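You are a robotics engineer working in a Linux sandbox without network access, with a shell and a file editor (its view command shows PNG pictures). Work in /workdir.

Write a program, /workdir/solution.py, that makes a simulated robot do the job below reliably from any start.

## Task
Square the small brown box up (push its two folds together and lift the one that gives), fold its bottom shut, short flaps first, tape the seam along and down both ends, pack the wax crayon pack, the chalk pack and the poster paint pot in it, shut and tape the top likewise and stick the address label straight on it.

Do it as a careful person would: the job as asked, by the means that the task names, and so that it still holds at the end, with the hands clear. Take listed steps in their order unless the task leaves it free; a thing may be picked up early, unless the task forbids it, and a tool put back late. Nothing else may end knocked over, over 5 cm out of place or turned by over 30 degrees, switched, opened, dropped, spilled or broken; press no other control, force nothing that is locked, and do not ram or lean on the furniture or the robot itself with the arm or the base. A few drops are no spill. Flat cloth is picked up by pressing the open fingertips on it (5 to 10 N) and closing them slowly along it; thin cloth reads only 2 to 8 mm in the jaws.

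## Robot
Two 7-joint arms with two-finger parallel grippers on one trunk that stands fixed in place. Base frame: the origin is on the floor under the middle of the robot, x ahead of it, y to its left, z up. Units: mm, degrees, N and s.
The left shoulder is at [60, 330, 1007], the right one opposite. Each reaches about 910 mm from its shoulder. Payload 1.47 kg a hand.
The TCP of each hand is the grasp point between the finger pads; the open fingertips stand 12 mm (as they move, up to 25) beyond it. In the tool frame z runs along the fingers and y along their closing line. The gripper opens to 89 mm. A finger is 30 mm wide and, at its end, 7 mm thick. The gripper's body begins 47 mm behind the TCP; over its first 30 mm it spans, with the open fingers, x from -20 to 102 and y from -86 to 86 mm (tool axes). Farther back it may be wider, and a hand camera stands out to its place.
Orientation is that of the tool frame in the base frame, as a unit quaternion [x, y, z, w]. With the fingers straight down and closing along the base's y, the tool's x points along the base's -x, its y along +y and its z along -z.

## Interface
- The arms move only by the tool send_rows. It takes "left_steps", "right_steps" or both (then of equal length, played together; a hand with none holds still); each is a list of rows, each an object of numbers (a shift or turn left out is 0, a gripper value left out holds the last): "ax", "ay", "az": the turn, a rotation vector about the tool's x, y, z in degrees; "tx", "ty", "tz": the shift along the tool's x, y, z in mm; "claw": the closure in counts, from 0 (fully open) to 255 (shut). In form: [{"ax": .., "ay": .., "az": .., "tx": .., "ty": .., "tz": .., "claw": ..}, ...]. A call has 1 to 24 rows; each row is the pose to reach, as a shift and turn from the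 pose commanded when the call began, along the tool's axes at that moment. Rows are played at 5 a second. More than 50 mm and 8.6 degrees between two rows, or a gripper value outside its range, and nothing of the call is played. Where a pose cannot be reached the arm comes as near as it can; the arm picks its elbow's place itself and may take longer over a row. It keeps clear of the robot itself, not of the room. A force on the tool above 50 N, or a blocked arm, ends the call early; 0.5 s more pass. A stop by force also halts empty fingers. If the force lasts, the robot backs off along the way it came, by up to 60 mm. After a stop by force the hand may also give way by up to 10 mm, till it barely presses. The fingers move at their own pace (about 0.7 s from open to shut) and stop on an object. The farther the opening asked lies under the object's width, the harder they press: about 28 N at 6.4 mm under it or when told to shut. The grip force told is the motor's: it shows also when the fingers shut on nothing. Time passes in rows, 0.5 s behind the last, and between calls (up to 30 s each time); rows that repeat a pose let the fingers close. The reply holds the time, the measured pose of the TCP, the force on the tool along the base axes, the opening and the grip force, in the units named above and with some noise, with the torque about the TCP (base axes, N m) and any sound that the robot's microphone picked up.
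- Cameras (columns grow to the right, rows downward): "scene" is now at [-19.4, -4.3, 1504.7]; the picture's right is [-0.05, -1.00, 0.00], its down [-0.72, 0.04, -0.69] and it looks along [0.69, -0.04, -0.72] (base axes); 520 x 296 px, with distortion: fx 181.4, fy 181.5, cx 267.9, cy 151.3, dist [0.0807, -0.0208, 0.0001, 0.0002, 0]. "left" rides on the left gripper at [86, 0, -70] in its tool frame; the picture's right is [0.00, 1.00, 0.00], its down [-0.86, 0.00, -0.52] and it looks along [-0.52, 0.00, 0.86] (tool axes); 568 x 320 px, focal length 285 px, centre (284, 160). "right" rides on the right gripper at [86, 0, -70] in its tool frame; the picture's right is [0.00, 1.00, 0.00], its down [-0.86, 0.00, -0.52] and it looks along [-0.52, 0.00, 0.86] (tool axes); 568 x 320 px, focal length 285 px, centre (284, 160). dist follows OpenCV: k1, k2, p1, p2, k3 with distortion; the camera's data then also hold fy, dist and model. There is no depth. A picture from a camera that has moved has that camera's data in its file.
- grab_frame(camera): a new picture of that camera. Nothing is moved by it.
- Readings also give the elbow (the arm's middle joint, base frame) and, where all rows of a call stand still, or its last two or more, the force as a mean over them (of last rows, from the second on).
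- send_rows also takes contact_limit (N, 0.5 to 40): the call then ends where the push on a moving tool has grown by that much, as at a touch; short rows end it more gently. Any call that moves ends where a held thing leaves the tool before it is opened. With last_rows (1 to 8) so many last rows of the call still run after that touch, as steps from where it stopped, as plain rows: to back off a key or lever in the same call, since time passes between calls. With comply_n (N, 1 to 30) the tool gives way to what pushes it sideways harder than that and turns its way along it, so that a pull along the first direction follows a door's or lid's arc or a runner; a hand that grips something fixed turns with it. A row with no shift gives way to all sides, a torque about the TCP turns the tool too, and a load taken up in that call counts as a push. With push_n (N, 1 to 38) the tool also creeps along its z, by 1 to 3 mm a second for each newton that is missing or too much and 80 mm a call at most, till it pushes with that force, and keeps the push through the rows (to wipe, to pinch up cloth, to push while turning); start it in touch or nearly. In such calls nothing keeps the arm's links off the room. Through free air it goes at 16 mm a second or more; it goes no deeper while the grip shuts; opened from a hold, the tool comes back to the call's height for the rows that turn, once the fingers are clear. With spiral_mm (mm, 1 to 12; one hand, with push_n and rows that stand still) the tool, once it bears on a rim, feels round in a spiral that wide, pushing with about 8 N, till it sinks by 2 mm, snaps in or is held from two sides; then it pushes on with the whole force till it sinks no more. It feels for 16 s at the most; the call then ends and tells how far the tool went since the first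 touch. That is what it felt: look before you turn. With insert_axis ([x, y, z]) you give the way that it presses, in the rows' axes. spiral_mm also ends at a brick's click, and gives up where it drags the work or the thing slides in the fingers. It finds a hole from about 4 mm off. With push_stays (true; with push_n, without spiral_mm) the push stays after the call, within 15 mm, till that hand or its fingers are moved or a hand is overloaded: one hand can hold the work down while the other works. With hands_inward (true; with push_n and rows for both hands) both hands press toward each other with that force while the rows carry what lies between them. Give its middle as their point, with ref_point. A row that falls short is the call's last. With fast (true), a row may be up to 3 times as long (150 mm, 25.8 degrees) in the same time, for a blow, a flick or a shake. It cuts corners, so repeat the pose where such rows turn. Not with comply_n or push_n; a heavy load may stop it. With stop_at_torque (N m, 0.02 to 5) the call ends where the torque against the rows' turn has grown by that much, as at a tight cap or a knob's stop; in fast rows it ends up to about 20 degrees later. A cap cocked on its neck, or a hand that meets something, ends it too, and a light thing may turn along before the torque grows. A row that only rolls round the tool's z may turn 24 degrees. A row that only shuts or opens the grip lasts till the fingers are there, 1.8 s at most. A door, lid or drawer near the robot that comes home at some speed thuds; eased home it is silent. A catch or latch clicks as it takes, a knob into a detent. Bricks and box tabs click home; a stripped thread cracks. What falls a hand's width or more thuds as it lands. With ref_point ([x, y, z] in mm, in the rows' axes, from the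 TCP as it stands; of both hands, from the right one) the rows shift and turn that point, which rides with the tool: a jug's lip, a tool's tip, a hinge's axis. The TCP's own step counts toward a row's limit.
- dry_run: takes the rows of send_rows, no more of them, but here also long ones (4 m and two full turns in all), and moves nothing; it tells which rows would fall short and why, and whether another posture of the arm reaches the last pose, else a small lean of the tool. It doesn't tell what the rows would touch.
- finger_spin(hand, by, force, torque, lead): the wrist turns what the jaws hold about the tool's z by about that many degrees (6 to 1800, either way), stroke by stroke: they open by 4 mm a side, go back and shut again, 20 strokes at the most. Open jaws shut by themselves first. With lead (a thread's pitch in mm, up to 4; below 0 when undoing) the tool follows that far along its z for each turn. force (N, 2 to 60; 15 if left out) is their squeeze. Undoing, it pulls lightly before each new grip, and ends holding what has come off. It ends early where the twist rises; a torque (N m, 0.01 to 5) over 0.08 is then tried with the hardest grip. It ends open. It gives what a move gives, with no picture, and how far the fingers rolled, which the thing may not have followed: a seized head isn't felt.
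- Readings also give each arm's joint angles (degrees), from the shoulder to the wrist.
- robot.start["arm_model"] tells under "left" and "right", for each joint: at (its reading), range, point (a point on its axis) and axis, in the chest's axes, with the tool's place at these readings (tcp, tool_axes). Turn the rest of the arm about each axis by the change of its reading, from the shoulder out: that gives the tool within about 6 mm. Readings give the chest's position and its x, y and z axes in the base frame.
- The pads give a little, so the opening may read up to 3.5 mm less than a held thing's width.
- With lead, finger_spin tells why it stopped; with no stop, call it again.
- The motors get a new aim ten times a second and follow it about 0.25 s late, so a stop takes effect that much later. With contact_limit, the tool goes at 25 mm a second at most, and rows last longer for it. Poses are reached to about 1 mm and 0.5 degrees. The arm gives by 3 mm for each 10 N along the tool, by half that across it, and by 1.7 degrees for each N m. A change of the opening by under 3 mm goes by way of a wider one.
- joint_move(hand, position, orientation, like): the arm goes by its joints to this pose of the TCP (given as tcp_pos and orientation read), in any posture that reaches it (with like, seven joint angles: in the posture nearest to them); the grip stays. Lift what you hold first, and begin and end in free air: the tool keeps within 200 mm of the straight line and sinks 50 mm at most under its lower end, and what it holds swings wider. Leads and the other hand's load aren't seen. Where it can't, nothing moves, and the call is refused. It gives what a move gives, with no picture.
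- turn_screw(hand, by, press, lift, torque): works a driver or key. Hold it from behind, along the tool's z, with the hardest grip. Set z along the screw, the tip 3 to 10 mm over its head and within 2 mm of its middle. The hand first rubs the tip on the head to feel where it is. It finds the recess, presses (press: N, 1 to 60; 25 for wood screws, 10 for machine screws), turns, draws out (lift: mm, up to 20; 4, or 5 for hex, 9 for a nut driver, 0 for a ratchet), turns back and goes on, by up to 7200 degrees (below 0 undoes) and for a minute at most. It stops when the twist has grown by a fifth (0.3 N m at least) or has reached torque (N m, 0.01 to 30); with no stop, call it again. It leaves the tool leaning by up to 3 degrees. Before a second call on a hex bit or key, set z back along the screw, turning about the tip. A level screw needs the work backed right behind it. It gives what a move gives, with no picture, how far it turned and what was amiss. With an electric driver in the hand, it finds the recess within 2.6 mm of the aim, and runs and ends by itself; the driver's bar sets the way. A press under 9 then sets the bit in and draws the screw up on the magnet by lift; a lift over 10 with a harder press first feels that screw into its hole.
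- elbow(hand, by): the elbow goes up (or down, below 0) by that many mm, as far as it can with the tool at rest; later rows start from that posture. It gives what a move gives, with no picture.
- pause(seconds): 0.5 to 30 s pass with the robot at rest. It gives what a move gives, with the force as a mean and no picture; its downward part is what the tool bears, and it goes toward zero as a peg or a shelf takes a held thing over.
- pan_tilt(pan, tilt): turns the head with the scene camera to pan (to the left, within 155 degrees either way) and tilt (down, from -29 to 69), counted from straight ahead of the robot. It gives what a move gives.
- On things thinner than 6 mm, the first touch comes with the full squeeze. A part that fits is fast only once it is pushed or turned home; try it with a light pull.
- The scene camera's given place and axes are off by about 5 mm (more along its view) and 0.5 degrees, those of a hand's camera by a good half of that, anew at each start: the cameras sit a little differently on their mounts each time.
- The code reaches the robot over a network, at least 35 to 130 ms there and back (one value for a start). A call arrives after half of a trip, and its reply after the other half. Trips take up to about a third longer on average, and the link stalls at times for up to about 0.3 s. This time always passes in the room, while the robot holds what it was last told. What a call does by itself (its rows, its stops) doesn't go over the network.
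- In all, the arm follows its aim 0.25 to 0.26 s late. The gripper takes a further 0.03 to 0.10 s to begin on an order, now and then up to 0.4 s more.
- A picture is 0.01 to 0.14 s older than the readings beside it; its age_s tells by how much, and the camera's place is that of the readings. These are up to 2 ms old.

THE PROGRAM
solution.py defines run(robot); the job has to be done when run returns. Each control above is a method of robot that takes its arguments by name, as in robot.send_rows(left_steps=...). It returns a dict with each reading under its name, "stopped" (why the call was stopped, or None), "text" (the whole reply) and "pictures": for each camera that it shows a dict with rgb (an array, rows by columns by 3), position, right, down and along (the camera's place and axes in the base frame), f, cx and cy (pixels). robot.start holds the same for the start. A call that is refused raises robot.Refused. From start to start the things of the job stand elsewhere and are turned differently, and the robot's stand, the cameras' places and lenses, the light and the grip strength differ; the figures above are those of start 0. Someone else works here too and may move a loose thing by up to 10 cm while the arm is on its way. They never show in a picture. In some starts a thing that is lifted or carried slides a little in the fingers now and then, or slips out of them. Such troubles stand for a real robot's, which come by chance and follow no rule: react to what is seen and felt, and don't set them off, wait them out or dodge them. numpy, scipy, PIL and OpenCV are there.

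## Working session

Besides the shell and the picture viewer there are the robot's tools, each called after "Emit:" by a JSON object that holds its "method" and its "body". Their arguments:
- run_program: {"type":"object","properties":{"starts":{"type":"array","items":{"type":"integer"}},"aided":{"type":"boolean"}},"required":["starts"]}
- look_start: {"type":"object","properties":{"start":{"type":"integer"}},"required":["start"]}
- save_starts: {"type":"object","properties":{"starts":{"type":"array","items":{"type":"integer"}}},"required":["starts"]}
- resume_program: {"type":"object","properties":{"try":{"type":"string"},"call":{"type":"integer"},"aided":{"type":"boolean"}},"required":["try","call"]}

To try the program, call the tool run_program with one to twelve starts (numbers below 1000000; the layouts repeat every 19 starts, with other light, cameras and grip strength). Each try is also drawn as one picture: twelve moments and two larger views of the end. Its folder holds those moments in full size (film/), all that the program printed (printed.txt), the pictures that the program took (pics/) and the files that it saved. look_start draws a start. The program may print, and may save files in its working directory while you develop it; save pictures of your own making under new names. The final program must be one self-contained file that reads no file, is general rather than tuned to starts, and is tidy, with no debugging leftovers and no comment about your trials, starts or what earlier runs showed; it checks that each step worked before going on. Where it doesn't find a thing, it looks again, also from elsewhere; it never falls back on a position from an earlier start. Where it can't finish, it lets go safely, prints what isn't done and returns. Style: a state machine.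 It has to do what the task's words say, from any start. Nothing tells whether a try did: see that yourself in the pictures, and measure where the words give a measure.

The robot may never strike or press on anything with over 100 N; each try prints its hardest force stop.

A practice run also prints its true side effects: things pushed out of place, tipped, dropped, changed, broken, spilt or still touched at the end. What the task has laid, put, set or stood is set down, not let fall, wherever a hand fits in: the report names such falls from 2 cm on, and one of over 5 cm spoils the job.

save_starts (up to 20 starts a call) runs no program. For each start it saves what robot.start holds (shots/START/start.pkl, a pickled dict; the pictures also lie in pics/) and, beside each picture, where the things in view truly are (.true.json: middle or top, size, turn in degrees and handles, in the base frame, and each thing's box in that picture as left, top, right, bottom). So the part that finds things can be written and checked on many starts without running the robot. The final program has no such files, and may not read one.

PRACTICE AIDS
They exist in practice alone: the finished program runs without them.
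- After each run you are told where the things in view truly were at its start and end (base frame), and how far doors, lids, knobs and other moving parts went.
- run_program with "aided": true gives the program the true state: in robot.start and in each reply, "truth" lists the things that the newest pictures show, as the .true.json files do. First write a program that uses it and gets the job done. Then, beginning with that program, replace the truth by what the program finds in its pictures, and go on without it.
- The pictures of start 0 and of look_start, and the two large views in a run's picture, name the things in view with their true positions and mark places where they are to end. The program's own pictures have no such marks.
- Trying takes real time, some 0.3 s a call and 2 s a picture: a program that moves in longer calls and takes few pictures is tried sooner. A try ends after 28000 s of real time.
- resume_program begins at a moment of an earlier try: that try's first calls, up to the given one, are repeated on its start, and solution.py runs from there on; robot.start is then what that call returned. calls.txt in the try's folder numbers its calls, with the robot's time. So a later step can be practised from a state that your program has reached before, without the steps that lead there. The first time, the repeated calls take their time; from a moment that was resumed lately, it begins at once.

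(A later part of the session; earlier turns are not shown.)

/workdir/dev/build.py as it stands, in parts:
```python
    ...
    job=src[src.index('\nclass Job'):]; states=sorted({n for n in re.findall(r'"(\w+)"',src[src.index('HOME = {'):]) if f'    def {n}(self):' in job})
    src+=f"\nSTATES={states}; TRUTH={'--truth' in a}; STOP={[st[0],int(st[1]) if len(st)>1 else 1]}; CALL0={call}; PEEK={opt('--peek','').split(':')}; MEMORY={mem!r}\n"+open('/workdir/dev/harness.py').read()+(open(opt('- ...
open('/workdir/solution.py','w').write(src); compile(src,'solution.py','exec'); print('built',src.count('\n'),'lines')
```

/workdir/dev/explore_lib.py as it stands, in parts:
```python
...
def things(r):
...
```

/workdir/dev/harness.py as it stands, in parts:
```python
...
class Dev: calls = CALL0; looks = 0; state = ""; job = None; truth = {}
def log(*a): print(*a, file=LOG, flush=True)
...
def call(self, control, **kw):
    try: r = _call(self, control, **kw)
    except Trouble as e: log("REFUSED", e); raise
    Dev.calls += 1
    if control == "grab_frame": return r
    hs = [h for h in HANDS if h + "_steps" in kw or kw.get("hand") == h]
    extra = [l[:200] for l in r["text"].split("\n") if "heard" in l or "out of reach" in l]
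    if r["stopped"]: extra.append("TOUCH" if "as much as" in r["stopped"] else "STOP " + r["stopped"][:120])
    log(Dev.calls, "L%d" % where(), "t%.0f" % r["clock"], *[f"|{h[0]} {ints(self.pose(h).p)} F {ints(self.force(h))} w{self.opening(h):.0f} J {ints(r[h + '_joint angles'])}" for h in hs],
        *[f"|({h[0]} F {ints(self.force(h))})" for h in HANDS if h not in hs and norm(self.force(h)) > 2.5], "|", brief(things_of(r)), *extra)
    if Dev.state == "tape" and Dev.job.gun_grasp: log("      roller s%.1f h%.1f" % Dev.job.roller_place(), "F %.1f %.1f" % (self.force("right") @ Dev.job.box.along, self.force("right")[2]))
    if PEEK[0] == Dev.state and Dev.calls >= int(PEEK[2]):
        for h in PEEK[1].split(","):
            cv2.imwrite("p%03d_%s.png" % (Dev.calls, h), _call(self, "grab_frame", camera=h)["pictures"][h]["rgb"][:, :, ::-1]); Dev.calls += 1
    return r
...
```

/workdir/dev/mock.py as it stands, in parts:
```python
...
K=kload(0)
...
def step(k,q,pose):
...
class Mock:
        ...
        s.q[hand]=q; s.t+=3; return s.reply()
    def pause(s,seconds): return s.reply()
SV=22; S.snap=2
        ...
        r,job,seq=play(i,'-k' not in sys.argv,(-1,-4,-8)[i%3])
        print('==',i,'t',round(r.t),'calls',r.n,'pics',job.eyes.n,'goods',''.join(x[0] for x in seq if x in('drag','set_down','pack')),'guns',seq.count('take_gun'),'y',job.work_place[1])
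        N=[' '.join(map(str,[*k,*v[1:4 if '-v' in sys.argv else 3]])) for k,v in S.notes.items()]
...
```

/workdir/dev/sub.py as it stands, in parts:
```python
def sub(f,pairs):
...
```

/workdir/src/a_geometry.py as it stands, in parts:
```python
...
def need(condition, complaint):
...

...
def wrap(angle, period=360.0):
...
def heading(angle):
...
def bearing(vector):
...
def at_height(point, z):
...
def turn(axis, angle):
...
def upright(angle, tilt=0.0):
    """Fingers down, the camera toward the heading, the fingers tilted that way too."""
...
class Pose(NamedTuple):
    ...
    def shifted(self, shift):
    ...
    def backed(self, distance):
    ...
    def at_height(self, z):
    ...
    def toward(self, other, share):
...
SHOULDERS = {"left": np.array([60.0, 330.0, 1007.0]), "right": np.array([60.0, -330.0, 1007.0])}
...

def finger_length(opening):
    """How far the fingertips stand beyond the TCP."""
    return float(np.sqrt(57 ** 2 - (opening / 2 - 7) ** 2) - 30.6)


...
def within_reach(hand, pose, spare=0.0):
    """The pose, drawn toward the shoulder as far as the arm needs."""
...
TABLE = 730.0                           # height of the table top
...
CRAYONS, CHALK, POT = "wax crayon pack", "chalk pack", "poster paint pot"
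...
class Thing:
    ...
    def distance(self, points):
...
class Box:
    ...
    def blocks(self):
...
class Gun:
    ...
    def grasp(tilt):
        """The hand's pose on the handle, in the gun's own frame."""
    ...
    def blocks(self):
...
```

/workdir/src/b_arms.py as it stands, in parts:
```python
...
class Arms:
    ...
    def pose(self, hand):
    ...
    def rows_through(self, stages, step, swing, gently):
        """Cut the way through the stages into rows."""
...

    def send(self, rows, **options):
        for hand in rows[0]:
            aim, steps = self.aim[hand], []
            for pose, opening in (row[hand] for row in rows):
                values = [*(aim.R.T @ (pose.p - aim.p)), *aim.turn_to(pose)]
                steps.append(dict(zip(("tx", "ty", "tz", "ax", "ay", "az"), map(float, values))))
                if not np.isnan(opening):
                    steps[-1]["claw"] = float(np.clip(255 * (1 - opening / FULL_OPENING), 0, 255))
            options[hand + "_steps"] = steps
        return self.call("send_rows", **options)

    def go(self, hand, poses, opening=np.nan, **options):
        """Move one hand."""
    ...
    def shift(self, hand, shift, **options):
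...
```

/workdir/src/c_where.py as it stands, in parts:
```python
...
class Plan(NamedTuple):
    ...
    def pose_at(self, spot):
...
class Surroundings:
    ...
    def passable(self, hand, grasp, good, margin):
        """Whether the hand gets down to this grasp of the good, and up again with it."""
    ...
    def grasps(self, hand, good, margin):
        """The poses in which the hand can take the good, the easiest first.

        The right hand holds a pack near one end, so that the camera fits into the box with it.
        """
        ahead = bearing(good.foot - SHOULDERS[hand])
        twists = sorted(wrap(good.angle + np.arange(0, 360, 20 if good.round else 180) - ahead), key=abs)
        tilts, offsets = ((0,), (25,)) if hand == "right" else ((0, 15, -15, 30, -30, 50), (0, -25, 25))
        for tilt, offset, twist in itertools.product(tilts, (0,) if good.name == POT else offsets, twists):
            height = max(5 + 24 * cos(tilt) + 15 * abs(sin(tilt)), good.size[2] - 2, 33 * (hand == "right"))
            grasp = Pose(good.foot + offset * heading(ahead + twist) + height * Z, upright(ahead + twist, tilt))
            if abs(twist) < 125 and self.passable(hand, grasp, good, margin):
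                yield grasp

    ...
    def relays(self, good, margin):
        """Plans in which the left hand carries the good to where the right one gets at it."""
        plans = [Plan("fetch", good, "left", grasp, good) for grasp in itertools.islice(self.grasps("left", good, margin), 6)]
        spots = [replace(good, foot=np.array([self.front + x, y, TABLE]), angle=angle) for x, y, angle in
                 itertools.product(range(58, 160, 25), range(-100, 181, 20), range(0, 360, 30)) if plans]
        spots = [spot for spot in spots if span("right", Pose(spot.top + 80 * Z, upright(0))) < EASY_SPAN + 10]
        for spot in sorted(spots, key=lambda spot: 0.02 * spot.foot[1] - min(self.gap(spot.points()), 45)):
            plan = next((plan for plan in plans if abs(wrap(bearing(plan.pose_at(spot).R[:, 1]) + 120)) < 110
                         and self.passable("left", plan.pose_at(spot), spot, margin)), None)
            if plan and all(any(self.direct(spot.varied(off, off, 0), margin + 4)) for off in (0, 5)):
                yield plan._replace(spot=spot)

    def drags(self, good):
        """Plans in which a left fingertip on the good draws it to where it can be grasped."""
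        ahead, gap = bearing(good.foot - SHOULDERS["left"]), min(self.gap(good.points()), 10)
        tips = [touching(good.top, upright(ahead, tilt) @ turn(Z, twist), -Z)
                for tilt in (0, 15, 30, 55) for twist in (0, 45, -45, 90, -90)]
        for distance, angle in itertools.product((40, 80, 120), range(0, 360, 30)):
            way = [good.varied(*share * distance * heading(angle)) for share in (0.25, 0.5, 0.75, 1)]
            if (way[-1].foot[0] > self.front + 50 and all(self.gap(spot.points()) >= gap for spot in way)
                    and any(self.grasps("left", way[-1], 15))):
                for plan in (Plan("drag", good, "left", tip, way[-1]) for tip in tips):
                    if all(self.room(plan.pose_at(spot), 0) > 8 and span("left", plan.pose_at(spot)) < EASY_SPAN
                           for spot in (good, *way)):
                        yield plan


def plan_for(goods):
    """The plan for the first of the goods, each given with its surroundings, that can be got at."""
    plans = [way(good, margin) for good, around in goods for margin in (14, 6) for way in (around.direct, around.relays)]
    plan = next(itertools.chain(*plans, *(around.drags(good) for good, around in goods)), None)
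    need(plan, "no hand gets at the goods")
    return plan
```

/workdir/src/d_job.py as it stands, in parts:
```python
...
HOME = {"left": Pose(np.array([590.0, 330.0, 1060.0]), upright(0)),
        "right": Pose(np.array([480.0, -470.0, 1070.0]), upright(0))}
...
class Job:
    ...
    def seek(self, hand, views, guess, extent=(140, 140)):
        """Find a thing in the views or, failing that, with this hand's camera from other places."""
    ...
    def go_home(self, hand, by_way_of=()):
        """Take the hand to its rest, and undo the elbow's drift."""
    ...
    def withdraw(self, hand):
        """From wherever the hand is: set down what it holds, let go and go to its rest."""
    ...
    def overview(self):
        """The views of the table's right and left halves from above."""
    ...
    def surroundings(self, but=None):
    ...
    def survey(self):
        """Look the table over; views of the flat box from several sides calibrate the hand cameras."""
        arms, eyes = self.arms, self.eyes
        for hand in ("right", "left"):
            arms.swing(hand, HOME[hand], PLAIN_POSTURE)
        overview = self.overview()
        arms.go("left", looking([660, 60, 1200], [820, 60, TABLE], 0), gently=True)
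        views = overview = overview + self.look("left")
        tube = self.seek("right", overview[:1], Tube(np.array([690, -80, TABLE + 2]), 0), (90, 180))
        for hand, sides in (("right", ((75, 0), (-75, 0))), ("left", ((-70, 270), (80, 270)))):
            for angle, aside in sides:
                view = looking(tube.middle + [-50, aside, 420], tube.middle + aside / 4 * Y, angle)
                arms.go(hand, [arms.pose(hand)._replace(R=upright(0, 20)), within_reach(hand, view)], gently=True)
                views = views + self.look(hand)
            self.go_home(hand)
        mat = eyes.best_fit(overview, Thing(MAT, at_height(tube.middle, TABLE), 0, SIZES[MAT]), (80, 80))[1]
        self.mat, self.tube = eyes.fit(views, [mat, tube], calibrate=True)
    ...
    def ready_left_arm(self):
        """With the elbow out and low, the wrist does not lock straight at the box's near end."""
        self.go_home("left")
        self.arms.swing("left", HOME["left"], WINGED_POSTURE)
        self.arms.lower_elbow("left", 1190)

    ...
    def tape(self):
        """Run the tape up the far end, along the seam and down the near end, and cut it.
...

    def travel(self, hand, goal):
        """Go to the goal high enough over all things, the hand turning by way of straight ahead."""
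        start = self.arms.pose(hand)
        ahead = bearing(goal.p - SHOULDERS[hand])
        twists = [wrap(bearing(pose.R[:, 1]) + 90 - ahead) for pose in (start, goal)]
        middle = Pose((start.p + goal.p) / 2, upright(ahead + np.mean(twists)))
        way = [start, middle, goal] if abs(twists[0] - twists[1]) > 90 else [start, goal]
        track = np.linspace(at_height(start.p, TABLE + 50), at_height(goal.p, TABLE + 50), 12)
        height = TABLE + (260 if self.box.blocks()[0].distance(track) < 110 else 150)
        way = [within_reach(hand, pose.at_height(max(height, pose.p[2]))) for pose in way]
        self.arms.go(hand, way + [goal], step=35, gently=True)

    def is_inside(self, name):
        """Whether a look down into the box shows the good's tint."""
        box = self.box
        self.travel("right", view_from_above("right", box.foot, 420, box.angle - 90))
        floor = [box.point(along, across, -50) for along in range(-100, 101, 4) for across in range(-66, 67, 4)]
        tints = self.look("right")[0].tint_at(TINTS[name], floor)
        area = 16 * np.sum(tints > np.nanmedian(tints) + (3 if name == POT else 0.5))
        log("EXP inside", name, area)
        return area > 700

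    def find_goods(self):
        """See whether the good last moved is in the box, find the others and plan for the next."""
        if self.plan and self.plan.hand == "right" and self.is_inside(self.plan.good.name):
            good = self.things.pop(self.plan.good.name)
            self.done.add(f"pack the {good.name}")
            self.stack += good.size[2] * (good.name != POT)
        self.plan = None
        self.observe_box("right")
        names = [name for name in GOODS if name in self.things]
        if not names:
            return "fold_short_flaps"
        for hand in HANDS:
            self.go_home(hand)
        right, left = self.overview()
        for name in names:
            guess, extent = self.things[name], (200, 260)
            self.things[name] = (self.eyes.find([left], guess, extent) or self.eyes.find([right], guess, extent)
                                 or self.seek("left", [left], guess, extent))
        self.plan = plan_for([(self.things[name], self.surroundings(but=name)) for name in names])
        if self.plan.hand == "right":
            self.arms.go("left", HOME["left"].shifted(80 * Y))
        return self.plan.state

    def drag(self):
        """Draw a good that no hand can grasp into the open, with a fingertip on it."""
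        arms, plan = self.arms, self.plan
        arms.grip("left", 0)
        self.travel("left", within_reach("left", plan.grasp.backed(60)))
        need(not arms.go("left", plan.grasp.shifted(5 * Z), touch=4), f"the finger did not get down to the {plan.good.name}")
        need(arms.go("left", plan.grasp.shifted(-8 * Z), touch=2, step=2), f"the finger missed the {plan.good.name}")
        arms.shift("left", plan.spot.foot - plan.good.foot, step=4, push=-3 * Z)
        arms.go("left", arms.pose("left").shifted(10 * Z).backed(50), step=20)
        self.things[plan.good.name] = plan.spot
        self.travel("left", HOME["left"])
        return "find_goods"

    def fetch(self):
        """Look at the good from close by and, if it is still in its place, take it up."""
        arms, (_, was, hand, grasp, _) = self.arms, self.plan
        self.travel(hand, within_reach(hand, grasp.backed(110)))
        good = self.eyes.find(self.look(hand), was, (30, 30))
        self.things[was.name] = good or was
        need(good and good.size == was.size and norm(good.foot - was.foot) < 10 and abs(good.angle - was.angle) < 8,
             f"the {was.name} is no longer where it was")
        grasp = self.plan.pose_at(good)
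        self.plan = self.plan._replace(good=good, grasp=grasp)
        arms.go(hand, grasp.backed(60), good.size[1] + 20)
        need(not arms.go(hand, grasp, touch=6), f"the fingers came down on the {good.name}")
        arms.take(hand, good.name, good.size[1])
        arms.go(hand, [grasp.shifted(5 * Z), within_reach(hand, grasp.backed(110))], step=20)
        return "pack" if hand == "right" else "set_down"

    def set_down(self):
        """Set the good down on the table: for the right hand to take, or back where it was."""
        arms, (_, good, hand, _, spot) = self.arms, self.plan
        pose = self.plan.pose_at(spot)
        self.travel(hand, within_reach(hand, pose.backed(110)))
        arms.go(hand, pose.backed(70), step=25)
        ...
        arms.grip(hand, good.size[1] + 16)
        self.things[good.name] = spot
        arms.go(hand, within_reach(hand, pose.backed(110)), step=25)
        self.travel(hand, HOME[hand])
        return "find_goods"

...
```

```bash
cd /workdir && dev/py - <<'E'
import sys; sys.path.insert(0,'dev')
from sub import sub
sub('src/b_arms.py',[
('''    def send(self, rows, **options):
''','''    def send(self, rows, control="send_rows", **options):
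'''),
('''        return self.call("send_rows", **options)
''','''        return self.call(control, **options)

    def can_go(self, hand, poses):
        """Whether the arm, from its present posture, would get through these poses."""
        rows = self.rows_through([{hand: (pose, np.nan)} for pose in poses], 200, 45, False)
        return "short by" not in self.send(rows[:self.ROWS], "dry_run")["text"]
'''),
])
sub('src/c_where.py',[
('''def plan_for(goods):
    """The plan for the first of the goods, each given with its surroundings, that can be got at."""
    plans = [way(good, margin) for good, around in goods for margin in (14, 6) for way in (around.direct, around.relays)]
    plan = next(itertools.chain(*plans, *(around.drags(good) for good, around in goods)), None)
    need(plan, "no hand gets at the goods")
    return plan
''','''def plans_for(goods):
    """The plans for these goods, each given with its surroundings: in their order, dragging last."""
    kinds = [kind(good, margin) for good, around in goods for margin in (14, 6) for kind in (around.direct, around.relays)]
    for plans in kinds + [around.drags(good) for good, around in goods]:
        yield from itertools.islice(plans, 12)
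'''),
('''            plan = next((plan for plan in plans if abs(wrap(bearing(plan.pose_at(spot).R[:, 1]) + 120)) < 110
                         and self.passable("left", plan.pose_at(spot), spot, margin)), None)
''','''            plan = next((plan for plan in plans if abs(twist("left", plan.pose_at(spot))) < 100
                         and self.passable("left", plan.pose_at(spot), spot, margin)), None)
'''),
('''        twists = sorted(wrap(good.angle + np.arange(0, 360, 20 if good.round else 180) - ahead), key=abs)
''','''        angles = sorted(good.angle + np.arange(0, 360, 20 if good.round else 180), key=lambda angle: abs(wrap(angle - ahead)))
'''),
('''tilt, offset, twist in itertools.product(tilts, (0,) if good.name == POT else offsets, twists)''','''tilt, offset, angle in itertools.product(tilts, (0,) if good.name == POT else offsets, angles)'''),
('''heading(ahead + twist) + height * Z, upright(ahead + twist, tilt))
            if abs(twist) < 125''','''heading(angle) + height * Z, upright(angle, tilt))
            if abs(twist(hand, grasp)) < 125'''),
('''turn(Z, twist), -Z)
                for tilt in (0, 15, 30, 55) for twist in''','''turn(Z, roll), -Z)
                for tilt in (0, 15, 30, 55) for roll in'''),
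])
sub('src/a_geometry.py',[('''def finger_length(opening):''','''def twist(hand, pose):
    """How far the hand in this pose is turned from facing away from its shoulder."""
    return wrap(bearing(pose.R[:, 1]) + 90 - bearing(pose.p - SHOULDERS[hand]))


def finger_length(opening):''')])
s=open('src/d_job.py').read()
i=s.index('    def travel('); j=s.index('    def is_inside(')
s=s[:i]+'''    def route(self, hand, start, goal):
        """A way high enough over all things, on which the hand turns by way of straight ahead."""
        twists, middle = [twist(hand, pose) for pose in (start, goal)], (start.p + goal.p) / 2
        middle = Pose(middle, upright(bearing(middle - SHOULDERS[hand]) + np.mean(twists)))
        way = [start, middle, goal] if abs(twists[0] - twists[1]) > 70 else [start, goal]
        track = np.linspace(at_height(start.p, TABLE + 50), at_height(goal.p, TABLE + 50), 12)
        height = TABLE + (260 if self.box.blocks()[0].distance(track) < 110 else 150)
        return [within_reach(hand, pose) for pose in [pose.at_height(max(height, pose.p[2])) for pose in way] + [goal]]

    def travel(self, hand, goal):
        self.arms.go(hand, self.route(hand, self.arms.pose(hand), goal), step=35, gently=True)

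    def feasible(self, plan):
        start, end = (plan.pose_at(spot) for spot in (plan.good, plan.spot))
        way = self.route(plan.hand, self.arms.pose(plan.hand), start.backed(110)) + [start]
        if plan.state == "fetch":
            way += self.route(plan.hand, start.backed(110), end.backed(110))
        return self.arms.can_go(plan.hand, way + [end])

'''+s[j:]
open('src/d_job.py','w').write(s)
sub('src/d_job.py',[
('''        self.plan = plan_for([(self.things[name], self.surroundings(but=name)) for name in names])
''','''        plans = plans_for([(self.things[name], self.surroundings(but=name)) for name in names])
        self.plan = next(filter(self.feasible, plans), None)
        need(self.plan, "no hand gets at the goods")
'''),
('''        arms.go("left", arms.pose("left").shifted(10 * Z).backed(50), step=20)
        self.things[plan.good.name] = plan.spot
        self.travel("left", HOME["left"])
''','''        arms.shift("left", 15 * Z, step=10)
        self.things[plan.good.name] = plan.spot
        self.withdraw("left")
'''),
('self.travel("left", within_reach("left", plan.grasp.backed(60)))','self.travel("left", plan.grasp.backed(110))'),
('self.travel(hand, within_reach(hand, grasp.backed(110)))','self.travel(hand, grasp.backed(110))'),
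('self.travel(hand, within_reach(hand, pose.backed(110)))','self.travel(hand, pose.backed(110))'),
('''        arms.go(hand, within_reach(hand, pose.backed(110)), step=25)
        self.travel(hand, HOME[hand])
''','''        arms.go(hand, pose.backed(50), step=20)
        self.withdraw(hand)
'''),
('''        tube = self.seek("right", overview[:1], Tube''','''        self.go_home("left")
        tube = self.seek("right", overview[:1], Tube'''),
])
sub('dev/mock.py',[("    def pause(s,seconds)","""    def dry_run(s,left_steps=None,right_steps=None):
        h='left' if left_steps else 'right'; q=s.q[h]; P0=last=s.P[h]; s.dry=getattr(s,'dry',0)+1
        for r in left_steps or right_steps:
            new=M.Pose(P0.p+P0.R@[r['tx'],r['ty'],r['tz']],P0.R@Rot.from_rotvec([r['ax'],r['ay'],r['az']],degrees=True).as_matrix())
            for sh in np.linspace(0,1,8)[1:]:
                q,e,_,_=step(K[h],q,last.toward(new,sh))
                if e>3: return dict(text='short by',stopped=None)
            last=new
        return dict(text='',stopped=None)
    def pause(s,seconds)"""),("'pics',job.eyes.n,","'dry',r.dry,")])
sub('dev/harness.py',[('''    if control == "grab_frame": return r
''','''    if control == "dry_run": log(Dev.calls, "DRY", r["text"][:130]); return r
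    if control == "grab_frame": return r
''')])
E
cat > dev/mk.sh <<'E'
#!/bin/bash
cd /workdir; (dev/py dev/mock.py $1 > /tmp/m1.txt 2>&1 &  dev/py dev/mock.py $2 > /tmp/m2.txt 2>&1; wait); cat /tmp/m1.txt /tmp/m2.txt | sed -E 's/(tape. r span 63. L[0-9]+|turn_over1 l sv 1[5-9] L[0-9]+|take_label1 l label feeder [0-9] L[0-9]+);? ?//g' | grep -v '^ *$'
E
chmod +x dev/mk.sh; dev/mk.sh "14 4 15" "17 13 11"; dev/py dev/build.py; grep -o "STATES=\[[^]]*\]" solution.py
```

```text
== 14 t 1103 calls 429 dry 6 goods spspsp guns 4 y -255.0
    set_down1 l sv 15 L1569; 
== 4 t 1054 calls 408 dry 5 goods spspp guns 4 y -255.0
    straighten1 r tape roll 6 L1084; set_down1 l sv 6 L1574; 
== 15 t 1081 calls 420 dry 6 goods spspsp guns 4 y -190.0
    turn_over1 l j6 5 L1445; 
== 17 t 1085 calls 420 dry 6 goods pspdsp guns 4 y -285.0
    stand_up1 r sv 20 L1173; 
== 13 t 1082 calls 422 dry 6 goods spspsp guns 4 y -248.95431202643215
== 11 t 984 calls 382 dry 4 goods pspp guns 4 y -255.0
    fetch2 l label feeder 6 L1560; 
built 1842 lines
STATES=['check_flaps', 'check_label', 'check_tape', 'drag', 'face_box', 'fetch', 'find_box', 'find_goods', 'fold_long_flaps', 'fold_short_flaps', 'give_up', 'hold_flaps', 'lay_gun', 'mind_goods', 'mind_gun', 'mind_label', 'pack', 'set_down', 'shut_again', 'spread_flaps', 'square_up', 'stand_up', 'stick_label', 'straighten', 'survey', 'take_gun', 'take_label', 'tape', 'turn_over']
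```

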